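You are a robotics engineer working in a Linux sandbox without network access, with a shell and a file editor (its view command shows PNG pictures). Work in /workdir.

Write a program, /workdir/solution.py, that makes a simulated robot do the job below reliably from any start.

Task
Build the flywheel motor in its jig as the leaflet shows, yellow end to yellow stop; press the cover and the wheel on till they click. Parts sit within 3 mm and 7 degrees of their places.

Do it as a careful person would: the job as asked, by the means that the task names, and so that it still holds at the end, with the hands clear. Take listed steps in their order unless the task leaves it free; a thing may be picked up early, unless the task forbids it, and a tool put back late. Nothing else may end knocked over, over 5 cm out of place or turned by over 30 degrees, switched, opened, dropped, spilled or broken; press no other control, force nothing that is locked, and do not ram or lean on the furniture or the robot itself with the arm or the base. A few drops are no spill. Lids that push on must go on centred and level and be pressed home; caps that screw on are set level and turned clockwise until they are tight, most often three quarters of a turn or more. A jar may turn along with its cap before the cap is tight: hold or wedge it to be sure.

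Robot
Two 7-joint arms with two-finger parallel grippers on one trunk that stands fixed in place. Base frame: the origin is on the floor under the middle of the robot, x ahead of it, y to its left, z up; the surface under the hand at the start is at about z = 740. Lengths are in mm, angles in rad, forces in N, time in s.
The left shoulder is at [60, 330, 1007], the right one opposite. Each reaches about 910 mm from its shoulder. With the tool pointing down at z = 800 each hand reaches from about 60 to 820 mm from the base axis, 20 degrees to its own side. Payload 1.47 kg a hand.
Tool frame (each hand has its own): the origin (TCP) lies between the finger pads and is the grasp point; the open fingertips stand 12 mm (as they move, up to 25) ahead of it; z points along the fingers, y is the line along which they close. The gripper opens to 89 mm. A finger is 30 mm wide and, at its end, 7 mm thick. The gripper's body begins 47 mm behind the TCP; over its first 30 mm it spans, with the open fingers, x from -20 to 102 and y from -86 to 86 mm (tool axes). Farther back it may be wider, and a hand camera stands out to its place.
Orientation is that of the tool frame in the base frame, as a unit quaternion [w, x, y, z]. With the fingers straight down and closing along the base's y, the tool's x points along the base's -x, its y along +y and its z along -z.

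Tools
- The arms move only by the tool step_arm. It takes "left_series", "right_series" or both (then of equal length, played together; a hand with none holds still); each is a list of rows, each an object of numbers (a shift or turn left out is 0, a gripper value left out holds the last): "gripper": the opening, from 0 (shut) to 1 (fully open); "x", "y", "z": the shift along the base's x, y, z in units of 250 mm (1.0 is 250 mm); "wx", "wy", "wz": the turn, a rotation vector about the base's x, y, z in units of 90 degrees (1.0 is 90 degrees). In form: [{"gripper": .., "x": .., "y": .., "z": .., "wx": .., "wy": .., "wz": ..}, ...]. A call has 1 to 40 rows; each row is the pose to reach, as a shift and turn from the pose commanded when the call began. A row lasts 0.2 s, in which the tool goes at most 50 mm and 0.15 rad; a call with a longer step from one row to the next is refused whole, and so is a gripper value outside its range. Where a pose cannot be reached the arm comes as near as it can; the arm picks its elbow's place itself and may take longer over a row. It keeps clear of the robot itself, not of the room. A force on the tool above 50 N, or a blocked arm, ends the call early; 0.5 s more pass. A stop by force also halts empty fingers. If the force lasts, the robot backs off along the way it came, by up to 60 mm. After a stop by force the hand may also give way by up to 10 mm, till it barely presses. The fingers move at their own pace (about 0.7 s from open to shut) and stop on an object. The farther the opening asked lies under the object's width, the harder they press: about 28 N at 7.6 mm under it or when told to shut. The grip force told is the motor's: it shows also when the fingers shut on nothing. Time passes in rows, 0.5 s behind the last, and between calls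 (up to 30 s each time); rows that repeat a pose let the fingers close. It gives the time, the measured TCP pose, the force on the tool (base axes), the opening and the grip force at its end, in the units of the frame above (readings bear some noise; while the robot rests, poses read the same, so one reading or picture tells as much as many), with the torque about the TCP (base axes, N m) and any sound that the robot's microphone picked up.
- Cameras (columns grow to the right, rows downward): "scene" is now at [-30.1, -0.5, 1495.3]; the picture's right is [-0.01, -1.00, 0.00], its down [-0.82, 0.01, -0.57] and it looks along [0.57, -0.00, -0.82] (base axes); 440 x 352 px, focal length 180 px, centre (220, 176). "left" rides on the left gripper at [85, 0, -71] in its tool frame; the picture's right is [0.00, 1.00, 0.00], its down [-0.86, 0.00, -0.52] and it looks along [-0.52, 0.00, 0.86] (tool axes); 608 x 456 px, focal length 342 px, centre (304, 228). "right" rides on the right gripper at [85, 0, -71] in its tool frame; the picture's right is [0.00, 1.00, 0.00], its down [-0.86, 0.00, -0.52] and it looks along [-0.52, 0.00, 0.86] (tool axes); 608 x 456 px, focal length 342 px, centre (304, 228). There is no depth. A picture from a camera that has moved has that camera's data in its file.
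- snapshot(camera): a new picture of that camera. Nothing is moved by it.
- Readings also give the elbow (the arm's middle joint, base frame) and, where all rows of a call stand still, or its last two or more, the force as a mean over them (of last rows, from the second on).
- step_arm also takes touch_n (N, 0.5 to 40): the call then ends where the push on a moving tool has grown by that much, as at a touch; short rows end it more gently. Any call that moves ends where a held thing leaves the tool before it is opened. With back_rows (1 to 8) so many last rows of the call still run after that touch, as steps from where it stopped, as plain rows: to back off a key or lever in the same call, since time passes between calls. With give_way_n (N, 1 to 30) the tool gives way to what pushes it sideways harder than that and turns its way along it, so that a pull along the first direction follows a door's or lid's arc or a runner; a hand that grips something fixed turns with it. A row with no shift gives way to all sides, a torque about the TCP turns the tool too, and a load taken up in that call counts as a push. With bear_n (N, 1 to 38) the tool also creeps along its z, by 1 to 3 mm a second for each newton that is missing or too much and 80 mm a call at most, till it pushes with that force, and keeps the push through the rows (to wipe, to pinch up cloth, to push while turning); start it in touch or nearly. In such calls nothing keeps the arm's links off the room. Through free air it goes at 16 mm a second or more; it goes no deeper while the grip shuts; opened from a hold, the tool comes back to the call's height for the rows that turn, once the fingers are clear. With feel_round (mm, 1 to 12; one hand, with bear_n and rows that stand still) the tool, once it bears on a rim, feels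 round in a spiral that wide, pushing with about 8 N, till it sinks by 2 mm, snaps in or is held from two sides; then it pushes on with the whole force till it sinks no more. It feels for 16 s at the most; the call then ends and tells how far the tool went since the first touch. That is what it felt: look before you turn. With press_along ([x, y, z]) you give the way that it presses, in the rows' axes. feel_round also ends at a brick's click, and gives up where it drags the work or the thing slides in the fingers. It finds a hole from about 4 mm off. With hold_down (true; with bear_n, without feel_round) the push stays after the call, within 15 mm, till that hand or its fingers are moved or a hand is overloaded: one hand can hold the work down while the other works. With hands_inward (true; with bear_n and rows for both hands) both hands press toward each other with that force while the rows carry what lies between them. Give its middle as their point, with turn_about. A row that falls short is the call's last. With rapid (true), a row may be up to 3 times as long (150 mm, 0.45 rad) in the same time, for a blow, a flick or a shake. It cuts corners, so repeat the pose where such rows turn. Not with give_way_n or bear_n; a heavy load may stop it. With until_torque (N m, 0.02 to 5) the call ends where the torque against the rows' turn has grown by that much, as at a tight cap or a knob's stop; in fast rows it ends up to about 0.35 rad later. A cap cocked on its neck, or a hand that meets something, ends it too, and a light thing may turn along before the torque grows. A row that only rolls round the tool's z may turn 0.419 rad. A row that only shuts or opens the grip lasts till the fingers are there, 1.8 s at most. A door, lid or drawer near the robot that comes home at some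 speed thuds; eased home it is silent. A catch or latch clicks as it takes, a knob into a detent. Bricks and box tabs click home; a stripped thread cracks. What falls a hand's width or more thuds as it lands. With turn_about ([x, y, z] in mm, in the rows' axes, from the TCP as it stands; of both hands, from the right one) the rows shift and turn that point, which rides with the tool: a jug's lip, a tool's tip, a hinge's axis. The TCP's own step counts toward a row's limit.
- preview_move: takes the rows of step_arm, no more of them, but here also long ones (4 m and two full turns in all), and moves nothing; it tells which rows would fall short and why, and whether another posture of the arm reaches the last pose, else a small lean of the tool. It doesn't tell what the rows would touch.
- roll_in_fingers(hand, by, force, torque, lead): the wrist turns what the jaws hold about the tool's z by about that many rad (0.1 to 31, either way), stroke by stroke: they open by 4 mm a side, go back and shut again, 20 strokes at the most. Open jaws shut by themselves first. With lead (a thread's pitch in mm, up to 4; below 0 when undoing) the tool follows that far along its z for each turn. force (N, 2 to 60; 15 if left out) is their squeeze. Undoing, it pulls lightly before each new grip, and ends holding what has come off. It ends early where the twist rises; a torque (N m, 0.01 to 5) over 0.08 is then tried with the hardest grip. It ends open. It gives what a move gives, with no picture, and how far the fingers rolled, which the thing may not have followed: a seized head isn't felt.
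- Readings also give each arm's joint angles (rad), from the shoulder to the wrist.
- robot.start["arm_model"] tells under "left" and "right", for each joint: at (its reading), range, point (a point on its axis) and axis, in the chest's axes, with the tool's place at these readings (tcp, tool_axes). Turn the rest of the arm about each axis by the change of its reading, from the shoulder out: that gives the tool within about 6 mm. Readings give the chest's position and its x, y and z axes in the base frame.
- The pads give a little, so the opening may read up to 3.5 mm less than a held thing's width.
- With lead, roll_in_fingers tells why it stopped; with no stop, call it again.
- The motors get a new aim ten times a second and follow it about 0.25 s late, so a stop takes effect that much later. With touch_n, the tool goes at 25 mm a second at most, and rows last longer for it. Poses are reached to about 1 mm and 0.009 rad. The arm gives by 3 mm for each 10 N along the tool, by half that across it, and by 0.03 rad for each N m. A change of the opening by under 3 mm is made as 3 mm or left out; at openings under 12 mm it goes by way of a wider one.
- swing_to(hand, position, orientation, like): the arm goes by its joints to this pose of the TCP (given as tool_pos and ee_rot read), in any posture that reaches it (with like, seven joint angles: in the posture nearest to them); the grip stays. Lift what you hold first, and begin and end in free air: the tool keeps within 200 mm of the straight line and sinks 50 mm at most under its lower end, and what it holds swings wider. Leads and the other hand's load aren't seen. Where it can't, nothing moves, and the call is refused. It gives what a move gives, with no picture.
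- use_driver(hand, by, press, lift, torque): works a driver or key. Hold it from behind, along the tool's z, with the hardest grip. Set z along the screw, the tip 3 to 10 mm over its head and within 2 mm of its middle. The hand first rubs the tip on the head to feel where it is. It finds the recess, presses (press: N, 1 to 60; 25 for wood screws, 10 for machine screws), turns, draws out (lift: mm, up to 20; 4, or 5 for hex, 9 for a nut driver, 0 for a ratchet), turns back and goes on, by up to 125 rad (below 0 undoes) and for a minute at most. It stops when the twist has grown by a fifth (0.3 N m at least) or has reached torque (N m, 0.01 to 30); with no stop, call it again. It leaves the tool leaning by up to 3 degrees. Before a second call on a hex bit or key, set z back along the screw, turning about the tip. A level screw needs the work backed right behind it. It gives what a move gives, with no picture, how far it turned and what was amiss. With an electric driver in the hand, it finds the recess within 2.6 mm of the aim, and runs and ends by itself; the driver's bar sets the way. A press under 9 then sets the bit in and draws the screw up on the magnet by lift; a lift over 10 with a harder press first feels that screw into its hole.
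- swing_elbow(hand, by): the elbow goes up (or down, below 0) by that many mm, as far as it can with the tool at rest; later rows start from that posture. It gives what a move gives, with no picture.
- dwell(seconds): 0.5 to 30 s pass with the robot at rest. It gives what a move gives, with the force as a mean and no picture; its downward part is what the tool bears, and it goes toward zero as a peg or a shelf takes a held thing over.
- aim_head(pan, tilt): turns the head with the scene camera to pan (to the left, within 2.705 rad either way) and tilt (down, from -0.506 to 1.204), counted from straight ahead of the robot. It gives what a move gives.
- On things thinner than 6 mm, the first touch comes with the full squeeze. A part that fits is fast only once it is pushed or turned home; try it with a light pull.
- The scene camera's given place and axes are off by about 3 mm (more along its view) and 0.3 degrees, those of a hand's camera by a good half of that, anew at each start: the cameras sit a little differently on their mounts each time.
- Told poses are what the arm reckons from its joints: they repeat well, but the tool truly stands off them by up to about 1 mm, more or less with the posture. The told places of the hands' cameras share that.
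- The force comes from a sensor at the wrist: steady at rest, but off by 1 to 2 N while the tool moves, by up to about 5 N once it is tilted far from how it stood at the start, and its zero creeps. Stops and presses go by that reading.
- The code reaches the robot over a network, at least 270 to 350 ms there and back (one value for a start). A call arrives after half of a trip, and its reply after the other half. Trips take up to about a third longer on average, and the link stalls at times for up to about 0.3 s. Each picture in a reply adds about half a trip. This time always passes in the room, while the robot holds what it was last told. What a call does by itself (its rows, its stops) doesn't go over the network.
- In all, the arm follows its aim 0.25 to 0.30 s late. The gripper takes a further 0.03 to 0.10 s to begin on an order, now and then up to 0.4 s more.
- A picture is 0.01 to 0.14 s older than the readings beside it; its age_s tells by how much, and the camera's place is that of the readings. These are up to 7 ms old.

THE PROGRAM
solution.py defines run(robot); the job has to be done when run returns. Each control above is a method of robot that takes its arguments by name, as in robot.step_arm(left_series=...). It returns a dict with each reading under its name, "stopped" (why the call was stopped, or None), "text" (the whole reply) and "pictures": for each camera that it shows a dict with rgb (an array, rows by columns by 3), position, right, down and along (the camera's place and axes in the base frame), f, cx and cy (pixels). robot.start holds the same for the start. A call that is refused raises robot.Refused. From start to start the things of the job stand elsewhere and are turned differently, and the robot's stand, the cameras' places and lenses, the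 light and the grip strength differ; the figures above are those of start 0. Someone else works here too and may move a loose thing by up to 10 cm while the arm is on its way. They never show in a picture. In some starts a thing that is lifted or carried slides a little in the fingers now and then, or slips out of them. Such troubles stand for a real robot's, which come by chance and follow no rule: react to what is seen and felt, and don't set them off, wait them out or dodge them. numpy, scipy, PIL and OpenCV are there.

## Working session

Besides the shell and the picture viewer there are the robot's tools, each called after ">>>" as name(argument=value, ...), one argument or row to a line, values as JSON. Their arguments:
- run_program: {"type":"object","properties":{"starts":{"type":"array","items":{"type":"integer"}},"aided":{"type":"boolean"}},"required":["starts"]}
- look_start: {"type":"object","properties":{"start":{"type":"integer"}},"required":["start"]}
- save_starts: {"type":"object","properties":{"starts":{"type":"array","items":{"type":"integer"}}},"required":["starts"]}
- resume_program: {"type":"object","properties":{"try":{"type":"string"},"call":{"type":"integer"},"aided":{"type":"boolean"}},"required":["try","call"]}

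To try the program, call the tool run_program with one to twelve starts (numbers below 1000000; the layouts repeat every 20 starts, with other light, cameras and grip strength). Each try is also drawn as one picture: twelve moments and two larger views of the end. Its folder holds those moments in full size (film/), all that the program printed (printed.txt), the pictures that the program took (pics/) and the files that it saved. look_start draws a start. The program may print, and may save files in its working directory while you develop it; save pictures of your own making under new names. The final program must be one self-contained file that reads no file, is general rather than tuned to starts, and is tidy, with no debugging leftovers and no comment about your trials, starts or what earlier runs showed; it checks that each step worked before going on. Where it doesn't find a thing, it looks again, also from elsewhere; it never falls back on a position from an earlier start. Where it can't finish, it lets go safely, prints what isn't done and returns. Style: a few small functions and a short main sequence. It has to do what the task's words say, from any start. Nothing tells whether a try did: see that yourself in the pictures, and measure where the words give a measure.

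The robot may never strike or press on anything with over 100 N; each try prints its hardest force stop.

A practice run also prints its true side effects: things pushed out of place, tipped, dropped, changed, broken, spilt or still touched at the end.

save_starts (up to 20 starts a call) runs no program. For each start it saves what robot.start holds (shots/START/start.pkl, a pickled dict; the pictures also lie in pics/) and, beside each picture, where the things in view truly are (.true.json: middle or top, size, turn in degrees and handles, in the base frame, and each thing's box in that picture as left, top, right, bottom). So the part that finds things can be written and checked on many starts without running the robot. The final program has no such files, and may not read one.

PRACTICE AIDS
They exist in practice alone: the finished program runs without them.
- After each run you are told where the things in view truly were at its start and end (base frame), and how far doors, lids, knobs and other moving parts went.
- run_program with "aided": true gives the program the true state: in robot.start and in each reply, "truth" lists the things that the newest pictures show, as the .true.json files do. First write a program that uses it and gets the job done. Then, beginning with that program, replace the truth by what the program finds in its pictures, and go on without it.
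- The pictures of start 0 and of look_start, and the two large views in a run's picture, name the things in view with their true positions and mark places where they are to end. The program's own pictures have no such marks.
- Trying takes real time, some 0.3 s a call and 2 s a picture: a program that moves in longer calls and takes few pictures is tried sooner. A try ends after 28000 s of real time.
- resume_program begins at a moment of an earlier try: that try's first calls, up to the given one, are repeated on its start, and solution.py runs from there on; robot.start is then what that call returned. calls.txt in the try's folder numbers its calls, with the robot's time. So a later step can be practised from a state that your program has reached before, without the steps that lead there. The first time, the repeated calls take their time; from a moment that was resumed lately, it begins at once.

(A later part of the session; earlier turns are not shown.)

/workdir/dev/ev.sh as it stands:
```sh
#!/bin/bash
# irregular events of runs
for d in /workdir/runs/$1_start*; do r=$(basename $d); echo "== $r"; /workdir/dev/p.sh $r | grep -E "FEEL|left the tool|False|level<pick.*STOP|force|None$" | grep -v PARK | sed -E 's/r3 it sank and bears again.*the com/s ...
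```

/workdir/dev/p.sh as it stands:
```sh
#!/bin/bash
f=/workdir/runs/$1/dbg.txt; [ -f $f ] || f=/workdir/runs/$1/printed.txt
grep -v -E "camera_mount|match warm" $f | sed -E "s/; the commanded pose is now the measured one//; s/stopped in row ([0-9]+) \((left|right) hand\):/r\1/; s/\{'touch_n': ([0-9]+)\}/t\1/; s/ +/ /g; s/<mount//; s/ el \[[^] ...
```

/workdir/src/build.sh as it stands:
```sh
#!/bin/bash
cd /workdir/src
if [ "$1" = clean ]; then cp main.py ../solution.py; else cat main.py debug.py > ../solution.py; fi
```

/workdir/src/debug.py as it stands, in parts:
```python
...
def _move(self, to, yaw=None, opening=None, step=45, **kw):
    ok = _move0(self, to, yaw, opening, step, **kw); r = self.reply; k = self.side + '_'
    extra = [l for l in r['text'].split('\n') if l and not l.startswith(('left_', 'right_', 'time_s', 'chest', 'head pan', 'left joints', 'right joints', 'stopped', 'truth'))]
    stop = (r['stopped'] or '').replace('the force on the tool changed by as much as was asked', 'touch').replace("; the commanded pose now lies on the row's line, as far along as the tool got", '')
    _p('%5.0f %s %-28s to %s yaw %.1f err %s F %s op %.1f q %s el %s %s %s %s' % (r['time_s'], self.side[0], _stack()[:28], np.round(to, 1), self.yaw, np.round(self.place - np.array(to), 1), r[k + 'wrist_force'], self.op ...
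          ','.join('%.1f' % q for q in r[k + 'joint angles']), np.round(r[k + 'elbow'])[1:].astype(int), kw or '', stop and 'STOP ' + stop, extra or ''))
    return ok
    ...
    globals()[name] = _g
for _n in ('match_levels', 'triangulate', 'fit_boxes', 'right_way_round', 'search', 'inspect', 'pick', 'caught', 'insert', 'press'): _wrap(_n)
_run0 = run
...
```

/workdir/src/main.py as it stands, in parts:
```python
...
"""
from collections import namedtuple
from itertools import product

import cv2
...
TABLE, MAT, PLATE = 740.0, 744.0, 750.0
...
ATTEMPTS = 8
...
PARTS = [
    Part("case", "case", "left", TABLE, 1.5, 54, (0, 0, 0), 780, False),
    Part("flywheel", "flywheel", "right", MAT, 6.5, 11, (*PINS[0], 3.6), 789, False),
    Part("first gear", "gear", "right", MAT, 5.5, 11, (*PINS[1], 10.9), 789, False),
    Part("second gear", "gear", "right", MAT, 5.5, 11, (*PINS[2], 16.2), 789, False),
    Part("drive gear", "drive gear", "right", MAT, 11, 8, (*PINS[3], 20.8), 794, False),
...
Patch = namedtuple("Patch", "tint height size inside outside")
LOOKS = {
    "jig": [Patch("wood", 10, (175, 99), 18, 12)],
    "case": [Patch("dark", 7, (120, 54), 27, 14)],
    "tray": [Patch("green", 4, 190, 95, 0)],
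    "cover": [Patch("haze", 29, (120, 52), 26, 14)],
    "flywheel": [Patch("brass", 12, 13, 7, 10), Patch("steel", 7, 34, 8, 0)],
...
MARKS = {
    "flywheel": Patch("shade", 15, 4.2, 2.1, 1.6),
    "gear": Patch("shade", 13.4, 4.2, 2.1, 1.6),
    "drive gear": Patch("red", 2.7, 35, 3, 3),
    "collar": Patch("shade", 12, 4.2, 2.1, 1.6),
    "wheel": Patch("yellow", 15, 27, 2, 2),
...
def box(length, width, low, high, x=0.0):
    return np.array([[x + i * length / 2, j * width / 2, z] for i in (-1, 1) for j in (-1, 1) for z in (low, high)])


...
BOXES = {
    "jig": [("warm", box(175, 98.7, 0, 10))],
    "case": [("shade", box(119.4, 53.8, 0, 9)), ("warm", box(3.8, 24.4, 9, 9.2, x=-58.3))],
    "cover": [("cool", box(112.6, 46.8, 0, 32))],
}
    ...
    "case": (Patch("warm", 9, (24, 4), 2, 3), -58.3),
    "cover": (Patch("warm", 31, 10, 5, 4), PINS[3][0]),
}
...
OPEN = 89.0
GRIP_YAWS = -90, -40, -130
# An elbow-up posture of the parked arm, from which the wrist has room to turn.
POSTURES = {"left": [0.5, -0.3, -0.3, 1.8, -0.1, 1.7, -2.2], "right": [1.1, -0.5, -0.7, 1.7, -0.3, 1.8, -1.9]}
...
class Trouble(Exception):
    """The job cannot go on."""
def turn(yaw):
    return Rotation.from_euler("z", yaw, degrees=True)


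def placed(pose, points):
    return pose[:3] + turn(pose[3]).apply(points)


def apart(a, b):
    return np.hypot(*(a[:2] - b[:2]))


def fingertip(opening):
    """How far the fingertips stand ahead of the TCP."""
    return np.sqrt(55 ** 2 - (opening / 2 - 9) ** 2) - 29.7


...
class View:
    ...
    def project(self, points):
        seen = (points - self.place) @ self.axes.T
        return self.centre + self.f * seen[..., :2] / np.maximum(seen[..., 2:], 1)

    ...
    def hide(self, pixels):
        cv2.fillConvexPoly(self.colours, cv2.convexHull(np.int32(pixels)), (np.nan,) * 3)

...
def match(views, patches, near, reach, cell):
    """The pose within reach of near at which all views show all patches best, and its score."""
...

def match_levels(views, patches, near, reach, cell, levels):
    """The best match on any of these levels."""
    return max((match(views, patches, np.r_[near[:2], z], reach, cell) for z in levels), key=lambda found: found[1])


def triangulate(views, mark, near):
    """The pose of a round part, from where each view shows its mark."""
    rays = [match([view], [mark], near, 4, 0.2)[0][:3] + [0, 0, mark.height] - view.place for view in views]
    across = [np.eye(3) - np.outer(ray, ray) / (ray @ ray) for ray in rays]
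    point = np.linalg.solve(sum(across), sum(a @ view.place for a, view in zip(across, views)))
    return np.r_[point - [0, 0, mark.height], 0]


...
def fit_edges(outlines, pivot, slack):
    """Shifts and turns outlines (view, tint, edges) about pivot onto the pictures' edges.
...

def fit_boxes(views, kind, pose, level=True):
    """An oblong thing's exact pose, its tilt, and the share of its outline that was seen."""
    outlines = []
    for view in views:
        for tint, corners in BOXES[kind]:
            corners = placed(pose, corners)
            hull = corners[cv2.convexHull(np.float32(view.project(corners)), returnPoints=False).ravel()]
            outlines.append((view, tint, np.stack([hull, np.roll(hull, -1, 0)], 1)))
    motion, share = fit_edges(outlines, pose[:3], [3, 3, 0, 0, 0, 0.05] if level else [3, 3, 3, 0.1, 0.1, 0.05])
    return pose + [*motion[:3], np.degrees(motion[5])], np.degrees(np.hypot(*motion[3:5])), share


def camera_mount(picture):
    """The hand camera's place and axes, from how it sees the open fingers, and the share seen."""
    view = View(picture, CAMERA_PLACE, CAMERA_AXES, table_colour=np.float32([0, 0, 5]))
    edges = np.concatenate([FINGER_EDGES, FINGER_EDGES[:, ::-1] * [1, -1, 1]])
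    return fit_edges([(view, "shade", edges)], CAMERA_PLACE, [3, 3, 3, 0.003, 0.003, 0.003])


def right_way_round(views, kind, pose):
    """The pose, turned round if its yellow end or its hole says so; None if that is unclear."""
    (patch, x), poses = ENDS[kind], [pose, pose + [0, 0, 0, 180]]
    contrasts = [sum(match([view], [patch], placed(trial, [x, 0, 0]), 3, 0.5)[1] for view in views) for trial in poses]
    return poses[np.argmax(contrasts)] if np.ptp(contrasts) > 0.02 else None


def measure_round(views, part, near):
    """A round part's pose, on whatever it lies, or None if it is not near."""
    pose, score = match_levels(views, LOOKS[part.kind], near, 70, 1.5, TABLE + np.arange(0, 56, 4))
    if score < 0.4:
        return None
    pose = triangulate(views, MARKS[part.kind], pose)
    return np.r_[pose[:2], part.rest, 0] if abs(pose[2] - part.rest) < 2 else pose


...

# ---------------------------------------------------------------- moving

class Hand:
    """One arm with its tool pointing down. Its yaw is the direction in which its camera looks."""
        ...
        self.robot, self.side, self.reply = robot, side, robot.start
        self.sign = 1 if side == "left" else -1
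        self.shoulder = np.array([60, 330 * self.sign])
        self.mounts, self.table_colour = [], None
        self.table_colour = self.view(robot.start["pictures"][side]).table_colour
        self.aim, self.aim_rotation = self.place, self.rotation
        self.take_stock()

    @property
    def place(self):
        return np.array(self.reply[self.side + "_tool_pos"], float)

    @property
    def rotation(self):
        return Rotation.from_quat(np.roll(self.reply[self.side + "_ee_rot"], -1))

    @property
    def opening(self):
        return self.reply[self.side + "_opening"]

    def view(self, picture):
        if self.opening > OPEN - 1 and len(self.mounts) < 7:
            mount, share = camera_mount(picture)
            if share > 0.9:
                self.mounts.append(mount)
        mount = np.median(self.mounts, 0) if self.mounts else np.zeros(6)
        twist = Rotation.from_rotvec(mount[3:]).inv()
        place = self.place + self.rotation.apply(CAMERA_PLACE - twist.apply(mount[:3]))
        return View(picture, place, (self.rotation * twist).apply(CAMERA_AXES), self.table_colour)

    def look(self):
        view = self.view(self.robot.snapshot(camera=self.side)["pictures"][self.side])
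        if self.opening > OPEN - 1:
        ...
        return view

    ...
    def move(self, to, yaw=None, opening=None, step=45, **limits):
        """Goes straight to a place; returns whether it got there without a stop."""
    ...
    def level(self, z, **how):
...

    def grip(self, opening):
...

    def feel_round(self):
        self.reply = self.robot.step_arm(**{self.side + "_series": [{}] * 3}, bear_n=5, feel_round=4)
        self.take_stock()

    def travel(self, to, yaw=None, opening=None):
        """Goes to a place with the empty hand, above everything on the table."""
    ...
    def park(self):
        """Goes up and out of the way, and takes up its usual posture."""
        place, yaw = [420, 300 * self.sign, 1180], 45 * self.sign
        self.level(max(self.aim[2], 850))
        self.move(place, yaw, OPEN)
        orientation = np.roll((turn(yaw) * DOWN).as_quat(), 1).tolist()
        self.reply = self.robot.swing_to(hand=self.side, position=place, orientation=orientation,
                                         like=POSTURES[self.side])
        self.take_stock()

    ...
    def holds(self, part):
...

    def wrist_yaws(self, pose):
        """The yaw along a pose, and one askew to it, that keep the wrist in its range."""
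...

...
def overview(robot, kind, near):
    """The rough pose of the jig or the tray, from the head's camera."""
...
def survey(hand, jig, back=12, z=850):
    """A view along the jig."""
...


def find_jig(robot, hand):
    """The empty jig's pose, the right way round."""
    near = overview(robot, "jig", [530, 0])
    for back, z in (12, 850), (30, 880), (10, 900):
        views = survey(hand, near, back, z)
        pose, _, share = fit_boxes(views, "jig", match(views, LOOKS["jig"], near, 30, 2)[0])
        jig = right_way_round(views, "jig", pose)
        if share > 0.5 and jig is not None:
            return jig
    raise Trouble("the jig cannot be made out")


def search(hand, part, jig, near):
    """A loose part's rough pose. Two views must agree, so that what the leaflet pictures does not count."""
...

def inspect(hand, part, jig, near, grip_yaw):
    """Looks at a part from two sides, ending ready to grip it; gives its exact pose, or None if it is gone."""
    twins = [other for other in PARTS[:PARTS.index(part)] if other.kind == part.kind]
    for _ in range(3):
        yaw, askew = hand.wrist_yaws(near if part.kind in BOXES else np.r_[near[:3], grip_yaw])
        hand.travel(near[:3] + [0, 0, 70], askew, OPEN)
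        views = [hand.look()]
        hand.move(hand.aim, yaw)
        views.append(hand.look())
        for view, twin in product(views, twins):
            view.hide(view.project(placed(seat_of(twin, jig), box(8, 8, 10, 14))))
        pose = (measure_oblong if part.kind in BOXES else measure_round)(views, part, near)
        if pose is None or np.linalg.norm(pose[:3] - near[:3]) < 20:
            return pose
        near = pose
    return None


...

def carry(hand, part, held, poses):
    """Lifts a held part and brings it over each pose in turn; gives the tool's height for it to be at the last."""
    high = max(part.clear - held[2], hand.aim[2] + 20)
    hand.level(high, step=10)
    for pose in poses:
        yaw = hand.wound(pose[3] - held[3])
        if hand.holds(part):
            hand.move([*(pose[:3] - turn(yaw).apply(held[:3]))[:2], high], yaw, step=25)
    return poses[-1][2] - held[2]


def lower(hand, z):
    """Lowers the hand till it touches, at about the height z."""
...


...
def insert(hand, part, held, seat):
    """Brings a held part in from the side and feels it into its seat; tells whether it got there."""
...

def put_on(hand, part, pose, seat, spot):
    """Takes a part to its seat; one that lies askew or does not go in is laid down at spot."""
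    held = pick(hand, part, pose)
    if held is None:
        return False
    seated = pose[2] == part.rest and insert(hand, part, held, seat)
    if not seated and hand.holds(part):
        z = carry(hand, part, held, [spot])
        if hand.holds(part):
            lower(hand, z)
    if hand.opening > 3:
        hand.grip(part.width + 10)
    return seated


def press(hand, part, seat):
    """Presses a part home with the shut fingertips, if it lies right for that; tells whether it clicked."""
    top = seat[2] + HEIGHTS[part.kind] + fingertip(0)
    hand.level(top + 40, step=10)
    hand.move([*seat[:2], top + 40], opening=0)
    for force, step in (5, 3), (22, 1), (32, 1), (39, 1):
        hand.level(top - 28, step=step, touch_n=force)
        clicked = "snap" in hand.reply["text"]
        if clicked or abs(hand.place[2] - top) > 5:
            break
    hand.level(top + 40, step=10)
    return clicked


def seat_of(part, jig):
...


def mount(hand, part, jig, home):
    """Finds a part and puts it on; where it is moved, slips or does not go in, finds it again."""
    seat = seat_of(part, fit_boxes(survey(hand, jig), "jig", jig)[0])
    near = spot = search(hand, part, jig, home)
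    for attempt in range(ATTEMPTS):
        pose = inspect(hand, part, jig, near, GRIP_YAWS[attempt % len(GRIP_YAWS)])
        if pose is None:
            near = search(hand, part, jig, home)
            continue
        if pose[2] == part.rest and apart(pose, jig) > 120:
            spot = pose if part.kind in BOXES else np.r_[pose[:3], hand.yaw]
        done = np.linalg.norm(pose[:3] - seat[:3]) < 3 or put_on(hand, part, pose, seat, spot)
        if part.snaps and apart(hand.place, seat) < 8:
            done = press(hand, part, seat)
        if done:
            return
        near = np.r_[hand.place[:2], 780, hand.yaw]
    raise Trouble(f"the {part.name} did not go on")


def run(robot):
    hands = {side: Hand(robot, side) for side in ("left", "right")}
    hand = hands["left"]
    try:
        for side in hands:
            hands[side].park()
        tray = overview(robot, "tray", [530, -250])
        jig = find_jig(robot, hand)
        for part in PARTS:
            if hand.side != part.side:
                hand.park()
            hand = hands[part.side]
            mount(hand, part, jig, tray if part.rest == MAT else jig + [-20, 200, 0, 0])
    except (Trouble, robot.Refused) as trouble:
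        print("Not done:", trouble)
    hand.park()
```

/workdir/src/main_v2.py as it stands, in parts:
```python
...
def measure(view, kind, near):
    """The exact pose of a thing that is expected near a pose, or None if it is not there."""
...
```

```bash
cd /workdir/src; cp main.py main_v3.py; python3 - <<'EOF'
s = open('main.py').read()
def rep(a, b, n=1):
    global s
    assert s.count(a) == n, (a, s.count(a))
    s = s.replace(a, b)
def between(a, b, new):
    global s
    i = s.index(a); j = s.index(b, i) if b else len(s)
    s = s[:i] + new + s[j:]

rep('from collections import namedtuple\n', 'from collections import namedtuple\nfrom contextlib import suppress\n')
rep('Patch("warm", 31, 10, 5, 4)', 'Patch("shade", 31, 10, 5, 4)')
rep('GRIP_YAWS = -90, -40, -130\n', 'GRIP_YAWS = -90, 0, -45, -135\n')
between('def match_levels', 'def triangulate', '')
between('def fit_boxes', 'def camera_mount', '''def fit_boxes(views, kind, pose, flat=True):
    """An oblong thing's exact pose, and the share of its outline that was seen."""
    outlines = []
    for view, (tint, corners) in product(views, BOXES[kind]):
        corners = placed(pose, corners)
        hull = corners[cv2.convexHull(np.float32(view.project(corners)), returnPoints=False).ravel()]
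        outlines.append((view, tint, np.stack([hull, np.roll(hull, -1, 0)], 1)))
    motion, share = fit_edges(outlines, pose[:3], [3, 3, 0, 0, 0, 0.05] if flat else [3, 3, 3, 0.1, 0.1, 0.05])
    return pose + [*motion[:3], np.degrees(motion[5])], share


''')
between('def measure_round', '# ---------------------------------------------------------------- moving', '''def measure(views, part, near, flat):
    """A part's exact pose, or None if it is not near. Unless flat, it may lie askew on anything."""
    oblong = part.kind in BOXES
    levels = [part.rest] if flat else TABLE + np.arange(0, 56, 8 if oblong else 4)
    matches = [match(views, LOOKS[part.kind], np.r_[near[:2], z], 70, 3 if oblong else 1.5) for z in levels]
    pose, score = max(matches, key=lambda found: found[1])
    if score < 0.4:
        return None
    if not oblong:
        return triangulate(views, MARKS[part.kind], triangulate(views, MARKS[part.kind], pose))
    pose = fit_boxes(views, part.kind, pose, flat)[0]
    if flat:
        pose = right_way_round(views, part.kind, pose)
    return None if pose is None else fit_boxes(views, part.kind, pose, flat)[0]


''')
rep('''    return np.r_[point - [0, 0, mark.height], 0]''', '''    return np.r_[point - [0, 0, mark.height], GRIP_YAWS[0]]''')
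rep('''        self.reply = self.robot.swing_to(hand=self.side, position=place, orientation=orientation,
                                         like=POSTURES[self.side])
''', '''        with suppress(self.robot.Refused):
            self.reply = self.robot.swing_to(hand=self.side, position=place, orientation=orientation,
                                             like=POSTURES[self.side])
''')
rep('pose, _, share = fit_boxes(views, "jig"', 'pose, share = fit_boxes(views, "jig"')
between('def inspect(', 'def carry(', '''def inspect(hand, part, jig, near):
    """Two close views of a part, from different sides."""
    yaw, askew = hand.wrist_yaws(near if part.kind in BOXES else np.r_[near[:3], GRIP_YAWS[0]])
    hand.travel(near[:3] + [0, 0, 70], askew, OPEN)
    views = [hand.look()]
    hand.move(hand.aim, yaw)
    views.append(hand.look())
    for view, mounted in product(views, PARTS[:PARTS.index(part)]):
        if mounted.kind == part.kind:
            view.hide(view.project(placed(seat_of(mounted, jig), box(8, 8, 10, 14))))
    return views


def locate(hand, part, jig, home, lost_at):
    """A part's exact pose, with the hand above it. One that was lost is first looked for where that happened."""
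    near = lost_at
    for _ in range(6):
        if near is None:
            near = search(hand, part, jig, home)
        pose = measure(inspect(hand, part, jig, near), part, near, flat=lost_at is None)
        if pose is not None and np.linalg.norm(pose[:3] - near[:3]) < 20:
            return pose
        near = pose
    raise Trouble(f"the {part.name} cannot be made out")


def straddle(hand, part, pose):
    """Lowers the fingers round a part, from another side each time that they land on something."""
    high, low = hand.aim[2], pose[2] + part.grip + fingertip(part.width)
    for shift, yaw in product((0, 10, -10), [pose[3]] if part.kind in BOXES else GRIP_YAWS):
        yaw = hand.wrist_yaws(np.r_[pose[:3], yaw])[0]
        hand.move(placed(np.r_[pose[:2], high, yaw], [shift, 0, 0]), yaw, part.width + 14)
        if hand.level(low, step=3, touch_n=5) or hand.place[2] < low + 3:
            return True
        hand.level(high, step=20)
    return False


def pick(hand, part, pose):
    """Grips a part; gives its pose from the tool, or None."""
    if not straddle(hand, part, pose):
        return None
    along = turn(-hand.yaw).apply(pose[:3] - hand.place) * [1, 0, 1]
    hand.grip(0)
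    if not hand.holds(part):
        return None
    if part.kind in BOXES:
        return np.r_[along, pose[3] - hand.yaw]
    axis = match([hand.look()], [MARKS[part.kind]], placed(np.r_[hand.place, hand.yaw], along), 4, 0.2)[0]
    return np.r_[turn(-hand.yaw).apply(axis[:3] - hand.place), 0]


''')
between('def put_on(', 'def press(', '''def lay_down(hand, part, held, spot):
    """Lays a part down at spot; tells whether it was held all the way."""
    if hand.holds(part):
        z = carry(hand, part, np.r_[held[:3], 0], [np.r_[spot[:3], hand.wrist_yaws(spot)[0]]])
    if hand.holds(part):
        lower(hand, z)
    return hand.holds(part)


''')
between('def mount(', None, '''def mount(hand, part, jig, home):
    """Finds a part and puts it on. One that slips or does not go in is first laid flat where it was."""
    seat = seat_of(part, fit_boxes(survey(hand, jig), "jig", jig)[0])
    lost_at = None
    for _ in range(ATTEMPTS):
        pose = locate(hand, part, jig, home, lost_at)
        if lost_at is None:
            spot = pose
        seated = np.linalg.norm(pose[:3] - seat[:3]) < 3
        held = None if seated else pick(hand, part, pose)
        if held is not None and lost_at is None:
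            seated = insert(hand, part, held, seat)
        laid = held is not None and not seated and lay_down(hand, part, held, spot)
        hand.release()
        if part.snaps and apart(hand.place, seat) < 8:
            seated = press(hand, part, seat)
        if seated:
            return
        lost_at = None if laid else np.r_[hand.place[:2], 780, hand.yaw]
    raise Trouble(f"the {part.name} did not go on")


def run(robot):
    hands = {side: Hand(robot, side) for side in ("left", "right")}
    hand, to_do = hands["left"], list(PARTS)
    try:
        for side in hands:
            hands[side].park()
        tray = overview(robot, "tray", [530, -250])
        jig = find_jig(robot, hand)
        for part in PARTS:
            if hand.side != part.side:
                hand.park()
            hand = hands[part.side]
            mount(hand, part, jig, tray if part.rest == MAT else jig + [-20, 200, 0, 0])
            to_do.remove(part)
    except (Trouble, robot.Refused) as trouble:
        print(f"Stopped: {trouble}. Not mounted:", ", ".join(part.name for part in to_do))
        if hand.gripping:
            lower(hand, TABLE)
            hand.release()
    hand.park()
''')
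rep('''    def view(self, picture):''', '''    @property
    def gripping(self):
        return self.opening > 3 and self.reply[self.side + "_grasp_force"] > 5

    def view(self, picture):''')
rep('''    def feel_round(self):''', '''    def release(self):
        if self.gripping:
            self.grip(self.opening + 11)

    def feel_round(self):''')
open('main.py', 'w').write(s)
d = open('debug.py').read()
d = d.replace("('match_levels', 'triangulate', 'fit_boxes', 'right_way_round', 'search', 'inspect', 'pick', 'caught', 'insert', 'press')", "('measure', 'fit_boxes', 'right_way_round', 'search', 'straddle', 'pick', 'caught', 'insert', 'lay_down', 'press')")
d = d.replace("op %.1f q", "op %.1f/%.0f q").replace("r[k + 'wrist_force'], self.opening,\n", "r[k + 'wrist_force'], self.opening, r[k + 'grasp_force'],\n")
open('debug.py', 'w').write(d)
EOF
./build.sh; python3 -c "import ast;ast.parse(open('/workdir/solution.py').read())"; python3 -m pyflakes main.py 2>/dev/null; ls ../runs | tail -3; cat ../dev/dr.py; ls ../runs/$(ls ../runs | tail -1)
```

```text
024_start5
024_start7
024_start9
import sys,glob,re
for d in sorted(glob.glob('/workdir/runs/'+sys.argv[1]+'_*')):
    out=[];cur=None
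    for l in open(d+'/dbg.txt'):
        l=re.sub(r' +',' ',l.strip())
        if 'left the tool' in l and cur is None: cur=['%s %s'%(d.split('_start')[1], 'forced' if 'forced' in l else 'REAL')]; last=None
        elif cur is not None:
            m=re.match(r'look (\d+) \S+.*?:inspect\S* TRUE (.*)',l)
            if m and m[2]!=last: cur.append('#%s %s'%(m[1],re.sub(r' yaw \S+','',m[2]).replace('[ ','[').replace(' foot ','f').replace(' tilt ','t'))); last=m[2]
            if l.startswith('inspect'): cur.append('I'+('-' if 'None' in l else '%.0f'%float(l.split('[')[1].split()[2])))
            if l.startswith('pick'): cur.append('P'+('-' if 'None' in l else '+'))
            if l.startswith('search'): cur.append('S')
            if l.startswith('insert') and len(cur)>1: cur.append('ins'+l.split()[-1][0])
            if l.startswith('press'): cur.append('press'+l.split()[-1][0])
            if 'force' in l and 'STOP' in l and 'forced' not in l: cur.append('FORCESTOP')
        if l.startswith('RESULT'):
            if cur or 'FAILED' in l: print(l[7:40],'|',' '.join(cur or [d]))
            cur=None
calls.txt
dbg.txt
film
film.png
log.pkl
pics
printed.txt
solution.py
```

>>> run_program(
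  starts=[120,121,122,123,124,125,126,127,128,129,130,131],
  aided=true,
)

```text
start 120: the program ran to its end; ended at 408 s after 201 calls; force stops 0; side effects: none; picture: runs/025_start120/film.png
truly, at the start (base frame, mm): motor case middle [421.0, -2.0, 755.0], turned -55.0 degrees; flywheel middle [491.0, -183.0, 751.0], turned -59.0 degrees; double gear middle [525.0, -233.0, 750.0], turned -19.0 degrees; double gear middle [435.0, -220.0, 750.0], turned 21.0 degrees; drive gear middle [553.0, -286.0, 757.0], turned 61.0 degrees; collar middle [462.0, -268.0, 750.0], turned -59.0 degrees; motor cover middle [534.0, 201.0, 756.0], turned 123.0 degrees; road wheel middle [494.0, -317.0, 751.0], turned -59.0 degrees; gear tray middle [495.0, -251.0, 748.0], turned -59.0 degrees; leaflet middle [854.0, -26.0, 873.0], turned -108.0 degrees
truly, at the end (base frame, mm): motor case middle [551.0, 10.0, 765.0], turned -90.0 degrees; drive gear middle [551.0, -24.0, 784.0], turned 61.0 degrees; motor cover middle [551.0, 10.0, 769.0], turned -90.0 degrees; road wheel middle [551.0, -24.0, 794.0], turned -59.0 degrees; gear tray middle [495.0, -251.0, 748.0], turned -58.0 degrees

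start 121: the program ran to its end; ended at 431 s after 200 calls; force stops 0; side effects: none; picture: runs/025_start121/film.png
truly, at the start (base frame, mm): motor case middle [573.0, 144.0, 755.0], turned 103.0 degrees; flywheel middle [584.0, -246.0, 751.0], turned -94.0 degrees; double gear middle [581.0, -306.0, 750.0], turned -54.0 degrees; double gear middle [516.0, -243.0, 750.0], turned -14.0 degrees; drive gear middle [573.0, -366.0, 757.0], turned 26.0 degrees; collar middle [511.0, -298.0, 750.0], turned -94.0 degrees; motor cover middle [540.0, 279.0, 756.0], turned 8.0 degrees; road wheel middle [507.0, -356.0, 751.0], turned -94.0 degrees; gear tray middle [546.0, -303.0, 748.0], turned -94.0 degrees; leaflet middle [824.0, -5.0, 873.0], turned -96.0 degrees
truly, at the end (base frame, mm): motor case middle [550.0, -40.0, 765.0], turned -90.0 degrees; flywheel middle [550.0, -6.0, 761.0], turned -95.0 degrees; double gear middle [553.0, -29.0, 767.0], turned -55.0 degrees; double gear middle [549.0, -51.0, 772.0], turned -15.0 degrees; motor cover middle [550.0, -40.0, 769.0], turned -90.0 degrees; road wheel middle [551.0, -74.0, 794.0], turned -95.0 degrees

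start 122: the program ran to its end; ended at 451 s after 210 calls; force stops 0; side effects: none; picture: runs/025_start122/film.png
truly, at the start (base frame, mm): motor case middle [579.0, 129.0, 755.0], turned 26.0 degrees; flywheel middle [440.0, -279.0, 751.0], turned -71.0 degrees; double gear middle [461.0, -335.0, 750.0], turned -31.0 degrees; double gear middle [376.0, -302.0, 750.0], turned 9.0 degrees; drive gear middle [477.0, -393.0, 757.0], turned 49.0 degrees; collar middle [393.0, -355.0, 750.0], turned -71.0 degrees; motor cover middle [400.0, 78.0, 756.0], turned -21.0 degrees; road wheel middle [413.0, -411.0, 751.0], turned -71.0 degrees; gear tray middle [428.0, -346.0, 748.0], turned -71.0 degrees; leaflet middle [761.0, -206.0, 873.0], turned -104.0 degrees
truly, at the end (base frame, mm): motor case middle [500.0, -90.0, 765.0], turned -90.0 degrees; flywheel middle [500.0, -56.0, 761.0], turned -68.0 degrees; double gear middle [503.0, -79.0, 767.0], turned -22.0 degrees; double gear middle [499.0, -101.0, 772.0], turned 19.0 degrees; motor cover middle [500.0, -90.0, 769.0], turned -90.0 degrees; road wheel middle [501.0, -124.0, 794.0], turned -79.0 degrees; gear tray middle [428.0, -346.0, 748.0], turned -71.0 degrees

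start 123: the program ran to its end; ended at 435 s after 202 calls; force stops 0; side effects: none; picture: runs/025_start123/film.png
truly, at the start (base frame, mm): motor case middle [540.0, 305.0, 755.0], turned 156.0 degrees; flywheel middle [606.0, -159.0, 751.0], turned -109.0 degrees; double gear middle [589.0, -217.0, 750.0], turned -69.0 degrees; double gear middle [541.0, -139.0, 750.0], turned -29.0 degrees; drive gear middle [567.0, -273.0, 757.0], turned 11.0 degrees; collar middle [523.0, -191.0, 750.0], turned -109.0 degrees; motor cover middle [513.0, 154.0, 756.0], turned 64.0 degrees; road wheel middle [505.0, -247.0, 751.0], turned -109.0 degrees; gear tray middle [556.0, -206.0, 748.0], turned -109.0 degrees
truly, at the end (base frame, mm): motor case middle [600.0, 10.0, 765.0], turned -90.0 degrees; flywheel middle [600.0, 44.0, 761.0], turned -110.0 degrees; double gear middle [599.0, -1.0, 772.0], turned -68.0 degrees; double gear middle [603.0, 21.0, 767.0], turned -28.0 degrees; drive gear middle [600.0, -25.0, 784.0], turned 14.0 degrees; motor cover middle [600.0, 10.0, 769.0], turned -90.0 degrees; road wheel middle [600.0, -25.0, 794.0], turned -109.0 degrees

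start 124: the program ran to its end; ended at 438 s after 207 calls; force stops 0; side effects: none; picture: runs/025_start124/film.png
truly, at the start (base frame, mm): motor case middle [594.0, 216.0, 755.0], turned -1.0 degrees; flywheel middle [672.0, -216.0, 751.0], turned -125.0 degrees; double gear middle [639.0, -266.0, 750.0], turned -85.0 degrees; double gear middle [615.0, -178.0, 750.0], turned -45.0 degrees; drive gear middle [602.0, -313.0, 757.0], turned -5.0 degrees; collar middle [583.0, -223.0, 750.0], turned -125.0 degrees; motor cover middle [475.0, 318.0, 756.0], turned -151.0 degrees; road wheel middle [549.0, -271.0, 751.0], turned -125.0 degrees; gear tray middle [610.0, -246.0, 748.0], turned -125.0 degrees
truly, at the end (base frame, mm): motor case middle [600.0, 10.0, 765.0], turned -90.0 degrees; double gear middle [603.0, 21.0, 767.0], turned -83.0 degrees; double gear middle [599.0, -1.0, 772.0], turned -45.0 degrees; drive gear middle [601.0, -24.0, 784.0], turned -5.0 degrees; motor cover middle [600.0, 10.0, 769.0], turned -90.0 degrees; road wheel middle [601.0, -24.0, 794.0], turned -126.0 degrees

start 125: the program ran to its end; ended at 415 s after 198 calls; force stops 0; side effects: none; picture: runs/025_start125/film.png
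truly, at the start (base frame, mm): motor case middle [584.0, 415.0, 755.0], turned -34.0 degrees; flywheel middle [598.0, -63.0, 751.0], turned -95.0 degrees; double gear middle [594.0, -123.0, 750.0], turned -55.0 degrees; double gear middle [530.0, -59.0, 750.0], turned -15.0 degrees; drive gear middle [586.0, -183.0, 757.0], turned 25.0 degrees; collar middle [524.0, -114.0, 750.0], turned -95.0 degrees; motor cover middle [429.0, 248.0, 756.0], turned 143.0 degrees; road wheel middle [519.0, -173.0, 751.0], turned -95.0 degrees; gear tray middle [559.0, -120.0, 748.0], turned -95.0 degrees
truly, at the end (base frame, mm): motor case middle [550.0, 110.0, 765.0], turned -90.0 degrees; motor cover middle [550.0, 110.0, 769.0], turned -90.0 degrees; road wheel middle [551.0, 76.0, 794.0], turned -95.0 degrees

start 126: the program ran to its end; ended at 503 s after 231 calls; force stops 0; side effects: none; picture: runs/025_start126/film.png
truly, at the start (base frame, mm): motor case middle [556.0, 304.0, 755.0], turned 171.0 degrees; flywheel middle [549.0, -180.0, 751.0], turned -87.0 degrees; double gear middle [554.0, -240.0, 750.0], turned -47.0 degrees; double gear middle [481.0, -185.0, 750.0], turned -7.0 degrees; drive gear middle [555.0, -300.0, 757.0], turned 33.0 degrees; collar middle [483.0, -240.0, 750.0], turned -87.0 degrees; motor cover middle [407.0, 92.0, 756.0], turned 116.0 degrees; road wheel middle [488.0, -299.0, 751.0], turned -87.0 degrees; gear tray middle [519.0, -241.0, 748.0], turned -87.0 degrees; leaflet middle [793.0, 37.0, 873.0], turned -80.0 degrees
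truly, at the end (base frame, mm): motor case middle [551.0, 60.0, 765.0], turned -90.0 degrees; collar middle [512.0, 93.0, 756.0], turned -85.0 degrees; motor cover middle [551.0, 60.0, 769.0], turned -90.0 degrees; road wheel middle [551.0, 25.0, 794.0], turned -87.0 degrees

start 127: the program ran to its end; ended at 571 s after 252 calls; force stops 0; side effects: none; picture: runs/025_start127/film.png
truly, at the start (base frame, mm): motor case middle [572.0, 229.0, 755.0], turned 103.0 degrees; flywheel middle [555.0, -204.0, 751.0], turned -98.0 degrees; double gear middle [549.0, -264.0, 750.0], turned -58.0 degrees; double gear middle [487.0, -197.0, 750.0], turned -18.0 degrees; drive gear middle [538.0, -323.0, 757.0], turned 22.0 degrees; collar middle [479.0, -252.0, 750.0], turned -98.0 degrees; motor cover middle [359.0, 198.0, 756.0], turned 109.0 degrees; road wheel middle [472.0, -310.0, 751.0], turned -98.0 degrees; gear tray middle [514.0, -259.0, 748.0], turned -98.0 degrees; leaflet middle [773.0, 11.0, 873.0], turned -99.0 degrees
truly, at the end (base frame, mm): motor case middle [500.0, 10.0, 765.0], turned -90.0 degrees; motor cover middle [500.0, 10.0, 769.0], turned -90.0 degrees; road wheel middle [501.0, -24.0, 794.0], turned -98.0 degrees; gear tray middle [514.0, -259.0, 748.0], turned -98.0 degrees

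start 128: the program ran to its end; ended at 526 s after 237 calls; force stops 0; side effects: none; picture: runs/025_start128/film.png
truly, at the start (base frame, mm): motor case middle [567.0, 331.0, 755.0], turned 102.0 degrees; flywheel middle [572.0, -117.0, 751.0], turned -69.0 degrees; double gear middle [596.0, -172.0, 750.0], turned -29.0 degrees; double gear middle [510.0, -144.0, 750.0], turned 11.0 degrees; drive gear middle [615.0, -230.0, 757.0], turned 51.0 degrees; collar middle [529.0, -195.0, 750.0], turned -69.0 degrees; motor cover middle [464.0, 40.0, 756.0], turned 164.0 degrees; road wheel middle [551.0, -250.0, 751.0], turned -69.0 degrees; gear tray middle [563.0, -185.0, 748.0], turned -69.0 degrees
truly, at the end (base frame, mm): motor case middle [600.0, 60.0, 765.0], turned -90.0 degrees; flywheel middle [600.0, 94.0, 761.0], turned -68.0 degrees; double gear middle [599.0, 49.0, 772.0], turned -29.0 degrees; double gear middle [603.0, 71.0, 767.0], turned 12.0 degrees; drive gear middle [600.0, 26.0, 784.0], turned 50.0 degrees; collar middle [600.0, 94.0, 775.0], turned -66.0 degrees; motor cover middle [600.0, 60.0, 769.0], turned -90.0 degrees; road wheel middle [600.0, 26.0, 794.0], turned -73.0 degrees

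start 129: the program ran to its end; ended at 430 s after 197 calls; force stops 0; side effects: none; picture: runs/025_start129/film.png
truly, at the start (base frame, mm): motor case middle [598.0, 153.0, 755.0], turned 41.0 degrees; flywheel middle [525.0, -254.0, 751.0], turned -106.0 degrees; double gear middle [510.0, -312.0, 750.0], turned -66.0 degrees; double gear middle [459.0, -237.0, 750.0], turned -26.0 degrees; drive gear middle [490.0, -369.0, 757.0], turned 14.0 degrees; collar middle [442.0, -289.0, 750.0], turned -106.0 degrees; motor cover middle [427.0, 35.0, 756.0], turned 77.0 degrees; road wheel middle [427.0, -346.0, 751.0], turned -106.0 degrees; gear tray middle [476.0, -302.0, 748.0], turned -106.0 degrees; leaflet middle [855.0, -14.0, 873.0], turned -94.0 degrees
truly, at the end (base frame, mm): motor case middle [550.0, -90.0, 765.0], turned -90.0 degrees; flywheel middle [551.0, -56.0, 761.0], turned -107.0 degrees; double gear middle [554.0, -79.0, 767.0], turned -67.0 degrees; double gear middle [549.0, -101.0, 772.0], turned -26.0 degrees; collar middle [550.0, -56.0, 775.0], turned -108.0 degrees; motor cover middle [550.0, -90.0, 769.0], turned -90.0 degrees; road wheel middle [551.0, -124.0, 794.0], turned -106.0 degrees; gear tray middle [477.0, -302.0, 748.0], turned -106.0 degrees

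start 130: the program ran to its end; ended at 434 s after 209 calls; force stops 0; side effects: none; picture: runs/025_start130/film.png
truly, at the start (base frame, mm): motor case middle [563.0, 328.0, 755.0], turned 109.0 degrees; flywheel middle [607.0, -217.0, 751.0], turned -105.0 degrees; double gear middle [593.0, -275.0, 750.0], turned -65.0 degrees; double gear middle [541.0, -201.0, 750.0], turned -25.0 degrees; drive gear middle [574.0, -332.0, 757.0], turned 15.0 degrees; collar middle [525.0, -254.0, 750.0], turned -105.0 degrees; motor cover middle [429.0, 1.0, 756.0], turned 64.0 degrees; road wheel middle [510.0, -311.0, 751.0], turned -105.0 degrees; gear tray middle [559.0, -266.0, 748.0], turned -105.0 degrees; blue cub middle [519.0, -650.0, 762.0], turned -90.0 degrees; leaflet middle [827.0, 118.0, 873.0], turned -89.0 degrees; yellow cub middle [519.0, -700.0, 762.0], turned -76.0 degrees; header card middle [673.0, -690.0, 801.0], turned -90.0 degrees
truly, at the end (base frame, mm): motor case middle [550.0, 10.0, 765.0], turned -90.0 degrees; flywheel middle [551.0, 44.0, 761.0], turned -106.0 degrees; double gear middle [549.0, -1.0, 772.0], turned -25.0 degrees; drive gear middle [551.0, -24.0, 784.0], turned 15.0 degrees; collar middle [551.0, 44.0, 775.0], turned -106.0 degrees; motor cover middle [550.0, 10.0, 769.0], turned -90.0 degrees; road wheel middle [551.0, -24.0, 794.0], turned -105.0 degrees

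start 131: the program ran to its end; ended at 449 s after 203 calls; force stops 0; side effects: none; picture: runs/025_start131/film.png
truly, at the start (base frame, mm): motor case middle [452.0, 329.0, 755.0], turned 6.0 degrees; flywheel middle [555.0, -182.0, 751.0], turned -112.0 degrees; double gear middle [534.0, -238.0, 750.0], turned -72.0 degrees; double gear middle [492.0, -157.0, 750.0], turned -32.0 degrees; drive gear middle [509.0, -292.0, 757.0], turned 8.0 degrees; collar middle [470.0, -208.0, 750.0], turned -112.0 degrees; motor cover middle [430.0, 165.0, 756.0], turned 156.0 degrees; road wheel middle [448.0, -263.0, 751.0], turned -112.0 degrees; gear tray middle [502.0, -224.0, 748.0], turned -112.0 degrees; leaflet middle [808.0, 10.0, 873.0], turned -74.0 degrees
truly, at the end (base frame, mm): motor case middle [551.0, 10.0, 765.0], turned -90.0 degrees; drive gear middle [550.0, -24.0, 784.0], turned 8.0 degrees; motor cover middle [551.0, 10.0, 769.0], turned -90.0 degrees; road wheel middle [550.0, -24.0, 794.0], turned -113.0 degrees; gear tray middle [502.0, -224.0, 748.0], turned -113.0 degrees
```

```bash
cd /workdir; dev/ev.sh 025; dev/p.sh 025_start126 | awk '/search collar/,/search cover/' | cut -c1-190 | head -70
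```

```text
== 025_start120
 look 0 :survey<find_jig None
== 025_start121
 look 0 :survey<find_jig None
 118 FEEL at [549.5 -8.2 785.9] [0.3, 0.1, 1.1] 10.8 sank [: [-1.5, -1.8, 0.0]']
 165 FEEL at [552. -30.8 791.5] [0.3, -0.4, 1.5] 10.8 sank [: [-1.7, -1.6, 0.0]']
 290 FEEL at [549.9 -6.2 797.1] [-0.1, -0.9, 0.7] 12.7 sank [: [-0.7, -1.0, -11.2]']
== 025_start122
 look 0 :survey<find_jig None
 177 FEEL at [503. -79.9 788.8] [0.5, -0.1, 0.5] 10.1 sank [: [-0.9, -1.8, -20.0]']
 226 FEEL at [ 497.4 -103.8 795.2] [0.3, -0.2, 1.0] 10.5 sank [: [-0.9, -1.9, 0.1]']
== 025_start123
 look 0 :survey<find_jig None
 413 FEEL at [597.8 -24.2 813.3] [1.5, 0.2, 0.2] 46.4 sank [: [-2.6, -0.8, 0.5]']
== 025_start124
 look 0 :survey<find_jig None
== 025_start125
 look 0 :survey<find_jig None
 look 24 drive gear:survey None
 392 FEEL at [551.1 75.2 812.4] [-0.3, -0.1, 0.3] 46.2 sank [: [0.5, -2.6, -9.1]']
== 025_start126
 look 0 :survey<find_jig None
 239 FEEL at [549.4 26. 810.1] [-0.5, 0.1, 0.8] 8.0 sank [: [-0.8, 0.2, 0.1]']
 caught False
 insert drive gear False
 303 FEEL at [549.1 25.3 807.3] [-0.8, 0.1, 0.7] 8.0 sank [: [-0.6, -0.5, -6.7]']
 look 35 collar:survey None
 480 FEEL at [550.9 24.8 812.7] [-1.2, 0.3, 0.4] 46.8 sank [: [0.9, -3.1, -9.1]']
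== 025_start127
 look 0 :survey<find_jig None
 52 l case:carry<insert to [580.4 9.4 803.8] yaw 269.8 err [ 0.1 0.3 -0.3] op 0.0/23 STOP r24 the held thing left the tool 
 insert case False
 lay_down case False
 pick case None
 182 FEEL at [499.4 10.1 774. ] [5.1, -2.2, 4.0] 53.9 [: [-1.2, 0.7, 0.3]']
 354 FEEL at [499.5 -23.6 807.5] [-0.5, -0.4, 1.6] 7.9 sank [: [-0.9, -0.8, -6.7]']
 399 FEEL at [499.7 44.7 798.3] [-0.3, 0.2, 1.2] 12.8 sank [: [-0.8, -0.7, -9.8]']
 468 FEEL at [500.8 11.4 795.1] [0.1, -0.6, 4.6] 47.3 [: [1.0, 1.7, -0.1]']
== 025_start128
 look 0 :survey<find_jig None
 49 l case:carry<insert to [519.9 59. 803.8] yaw 201.1 err [ 19.5 111.2 0.4] op 0.0/18 STOP r14 the held thing left the tool 
 insert case False
 lay_down case False
 194 FEEL at [598.5 92.4 784.7] [1.0, 0.2, 0.5] 10.4 sank [: [-0.9, -1.6, 0.0]']
 323 FEEL at [598.7 25.9 805.7] [0.8, -0.9, 0.3] 8.0 sank [: [-0.6, 0.1, 0.0]']
 370 FEEL at [598.6 91.4 796.7] [1.2, 0.1, 1.1] 12.1 sank [: [-1.3, -1.6, 0.1]']
 503 FEEL at [597.9 26.3 810.3] [0.9, -0.8, 1.4] 46.4 sank [: [-1.9, -3.4, -9.3]']
== 025_start129
 look 0 :survey<find_jig None
== 025_start130
 look 0 :survey<find_jig None
== 025_start131
 look 0 :survey<find_jig None
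 118 FEEL at [548.8 42.6 785.7] [0.3, -0.8, 0.1] 9.9 sank [: [-1.9, -1.8, 0.0]']
 163 FEEL at [553. 20.6 791.4] [-0.1, -0.2, 0.6] 10.5 sank [: [-0.7, -1.5, -19.9]']
 209 FEEL at [547.6 -3.3 796.2] [0.5, 0.6, 0.2] 10.8 sank [: [-1.5, -1.7, 0.1]']
 254 FEEL at [548.9 -24.7 807. ] [0.0, -0.4, 0.9] 8.1 sank [: [-1.1, -1.6, -8.9]']
 search collar [ 482.9 -240.83 744. 0. ]
 317 r collar:travel<inspect<locate to [ 482.9 -240.8 850. ] yaw -40.0 err [ 0.3 0.2 -0.6] F [-0.8, 0.6, -0.2] op 88.4/0 
 319 r collar:travel<inspect<locate to [ 482.9 -240.8 814. ] yaw -40.0 err [0.1 0. 0.3] F [-0.8, 0.5, 0.1] op 88.4/0 
 look 38 collar:inspect<locate TRUE [ 483 -240 750] foot 744 yaw -87 tilt 0
 322 r collar:inspect<locate to [ 482.9 -240.8 814.1] yaw -90.0 err [ 0.1 0. -0.3] F [-0.9, 0.3, -0.2] op 88.4/0 
 look 39 collar:inspect<locate TRUE [ 483 -240 750] foot 744 yaw -87 tilt 0
 measure collar [ 483.44 -240.41 744.43 -90. ]
 325 r collar:straddle<pick to [ 483.4 -240.4 814.1] yaw -90.0 err [-0. -0.4 -0.2] F [-0.9, 0.1, -0.1] op 26.5/0 
 329 r collar:level<straddle<pick to [ 483.4 -240.4 773.7] yaw -90.0 err [ 0.4 0. -0.1] F [-1.0, 0.3, 0.0] op 26.5/0 t5 
 straddle collar True
 330 r collar:grip<pick to [ 483.4 -240.4 773.7] yaw -90.0 err [ 0.4 0. -0.1] F [-0.8, 0.4, 0.2] op 12.8/28 
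 look 40 collar:pick TRUE [ 484 -240 750] foot 744 yaw -87 tilt 0
 pick collar [ 0.25 0.04 -29.17 0. ]
 333 r collar:level<carry<insert to [ 483.4 -240.4 831.2] yaw -90.0 err [ 0.5 0.1 -0.1] F [-1.1, 0.4, 0.2] op 12.8/28 
 338 r collar:carry<insert to [470. 94.2 831.2] yaw -90.0 err [ 0.1 -0.1 -0.4] F [-0.8, 0.2, 0.2] op 12.8/28 
 339 r collar:carry<insert to [550. 94.2 831.2] yaw -90.0 err [-37.1 -1.1 0. ] F [-1.2, 0.3, 0.1] op 12.8/28 ['right hand out of reach, approached as far as the arm can: row 3 (row 3: joint 
 345 r collar:level<lower<insert to [512.9 93.1 795. ] yaw -90.0 err [-1. 0. -0.3] F [-0.9, 0.2, 0.1] op 12.8/28 t4 
 insert collar True
 347 r collar:grip<release to [512.9 93.1 795. ] yaw -90.0 err [-0.9 0. -0.3] F [-1.2, 0.3, 0.1] op 23.9/0 
 348 r :level<park to [512.9 93.1 850. ] yaw -90.5 err [ 1.1 -1.8 -17.9] F [-1.1, 0.5, 0.0] op 23.9/0 ['right hand out of reach, approached as far as the arm can: row 2 (row 2: joint 1 at it
 352 r :park to [ 420 -300 1180] yaw -45.0 err [-0.6 0.5 -0.8] F [-1.2, 0.0, 0.2] op 88.8/0 
 354 PARK right [ 420. -299.9 1179.2] -44.9 [ 1.1 -0.5 -0.7 1.7 -0.3 1.8 -2. ] None
 358 l cover:travel<survey to [549.5 47.8 850. ] yaw 90.0 err [ 0.1 0. -0.4] F [-0.1, -0.2, 0.2] op 88.8/0 
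 look 41 cover:survey TRUE [407 92 756] foot 740 yaw 116 tilt 0
 fit_boxes jig [549.6 59.86 740. 270.01] 1.0
 360 l cover:travel<search<locate to [ 579.5 209.8 1000. ] yaw 90.0 err [0.2 0.9 0.2] F [-0.4, -0.5, -0.1] op 88.8/0 
 look 42 cover:search<locate TRUE [407 92 756] foot 740 yaw 116 tilt 0
 363 l cover:travel<search<locate to [ 479.5 209.8 1000. ] yaw 90.0 err [-0.2 0. 0. ] F [0.2, -0.5, -0.1] op 88.8/0 
 look 43 cover:search<locate TRUE [407 92 756] foot 740 yaw 116 tilt 0
 366 l cover:travel<search<locate to [ 539.5 99.8 1040. ] yaw 90.0 err [-0.3 -0.3 0.2] F [0.0, -0.2, -0.2] op 88.8/0 
 look 44 cover:search<locate TRUE [407 92 756] foot 740 yaw 116 tilt 0
 368 l cover:travel<search<locate to [ 439.5 99.8 1040. ] yaw 90.0 err [-0.1 -0.2 -0.2] F [-0.2, -0.4, 0.0] op 88.8/0 
 look 45 cover:search<locate TRUE [407 92 756] foot 740 yaw 116 tilt 0
 search cover [406.15 91.77 740. 115. ]
```

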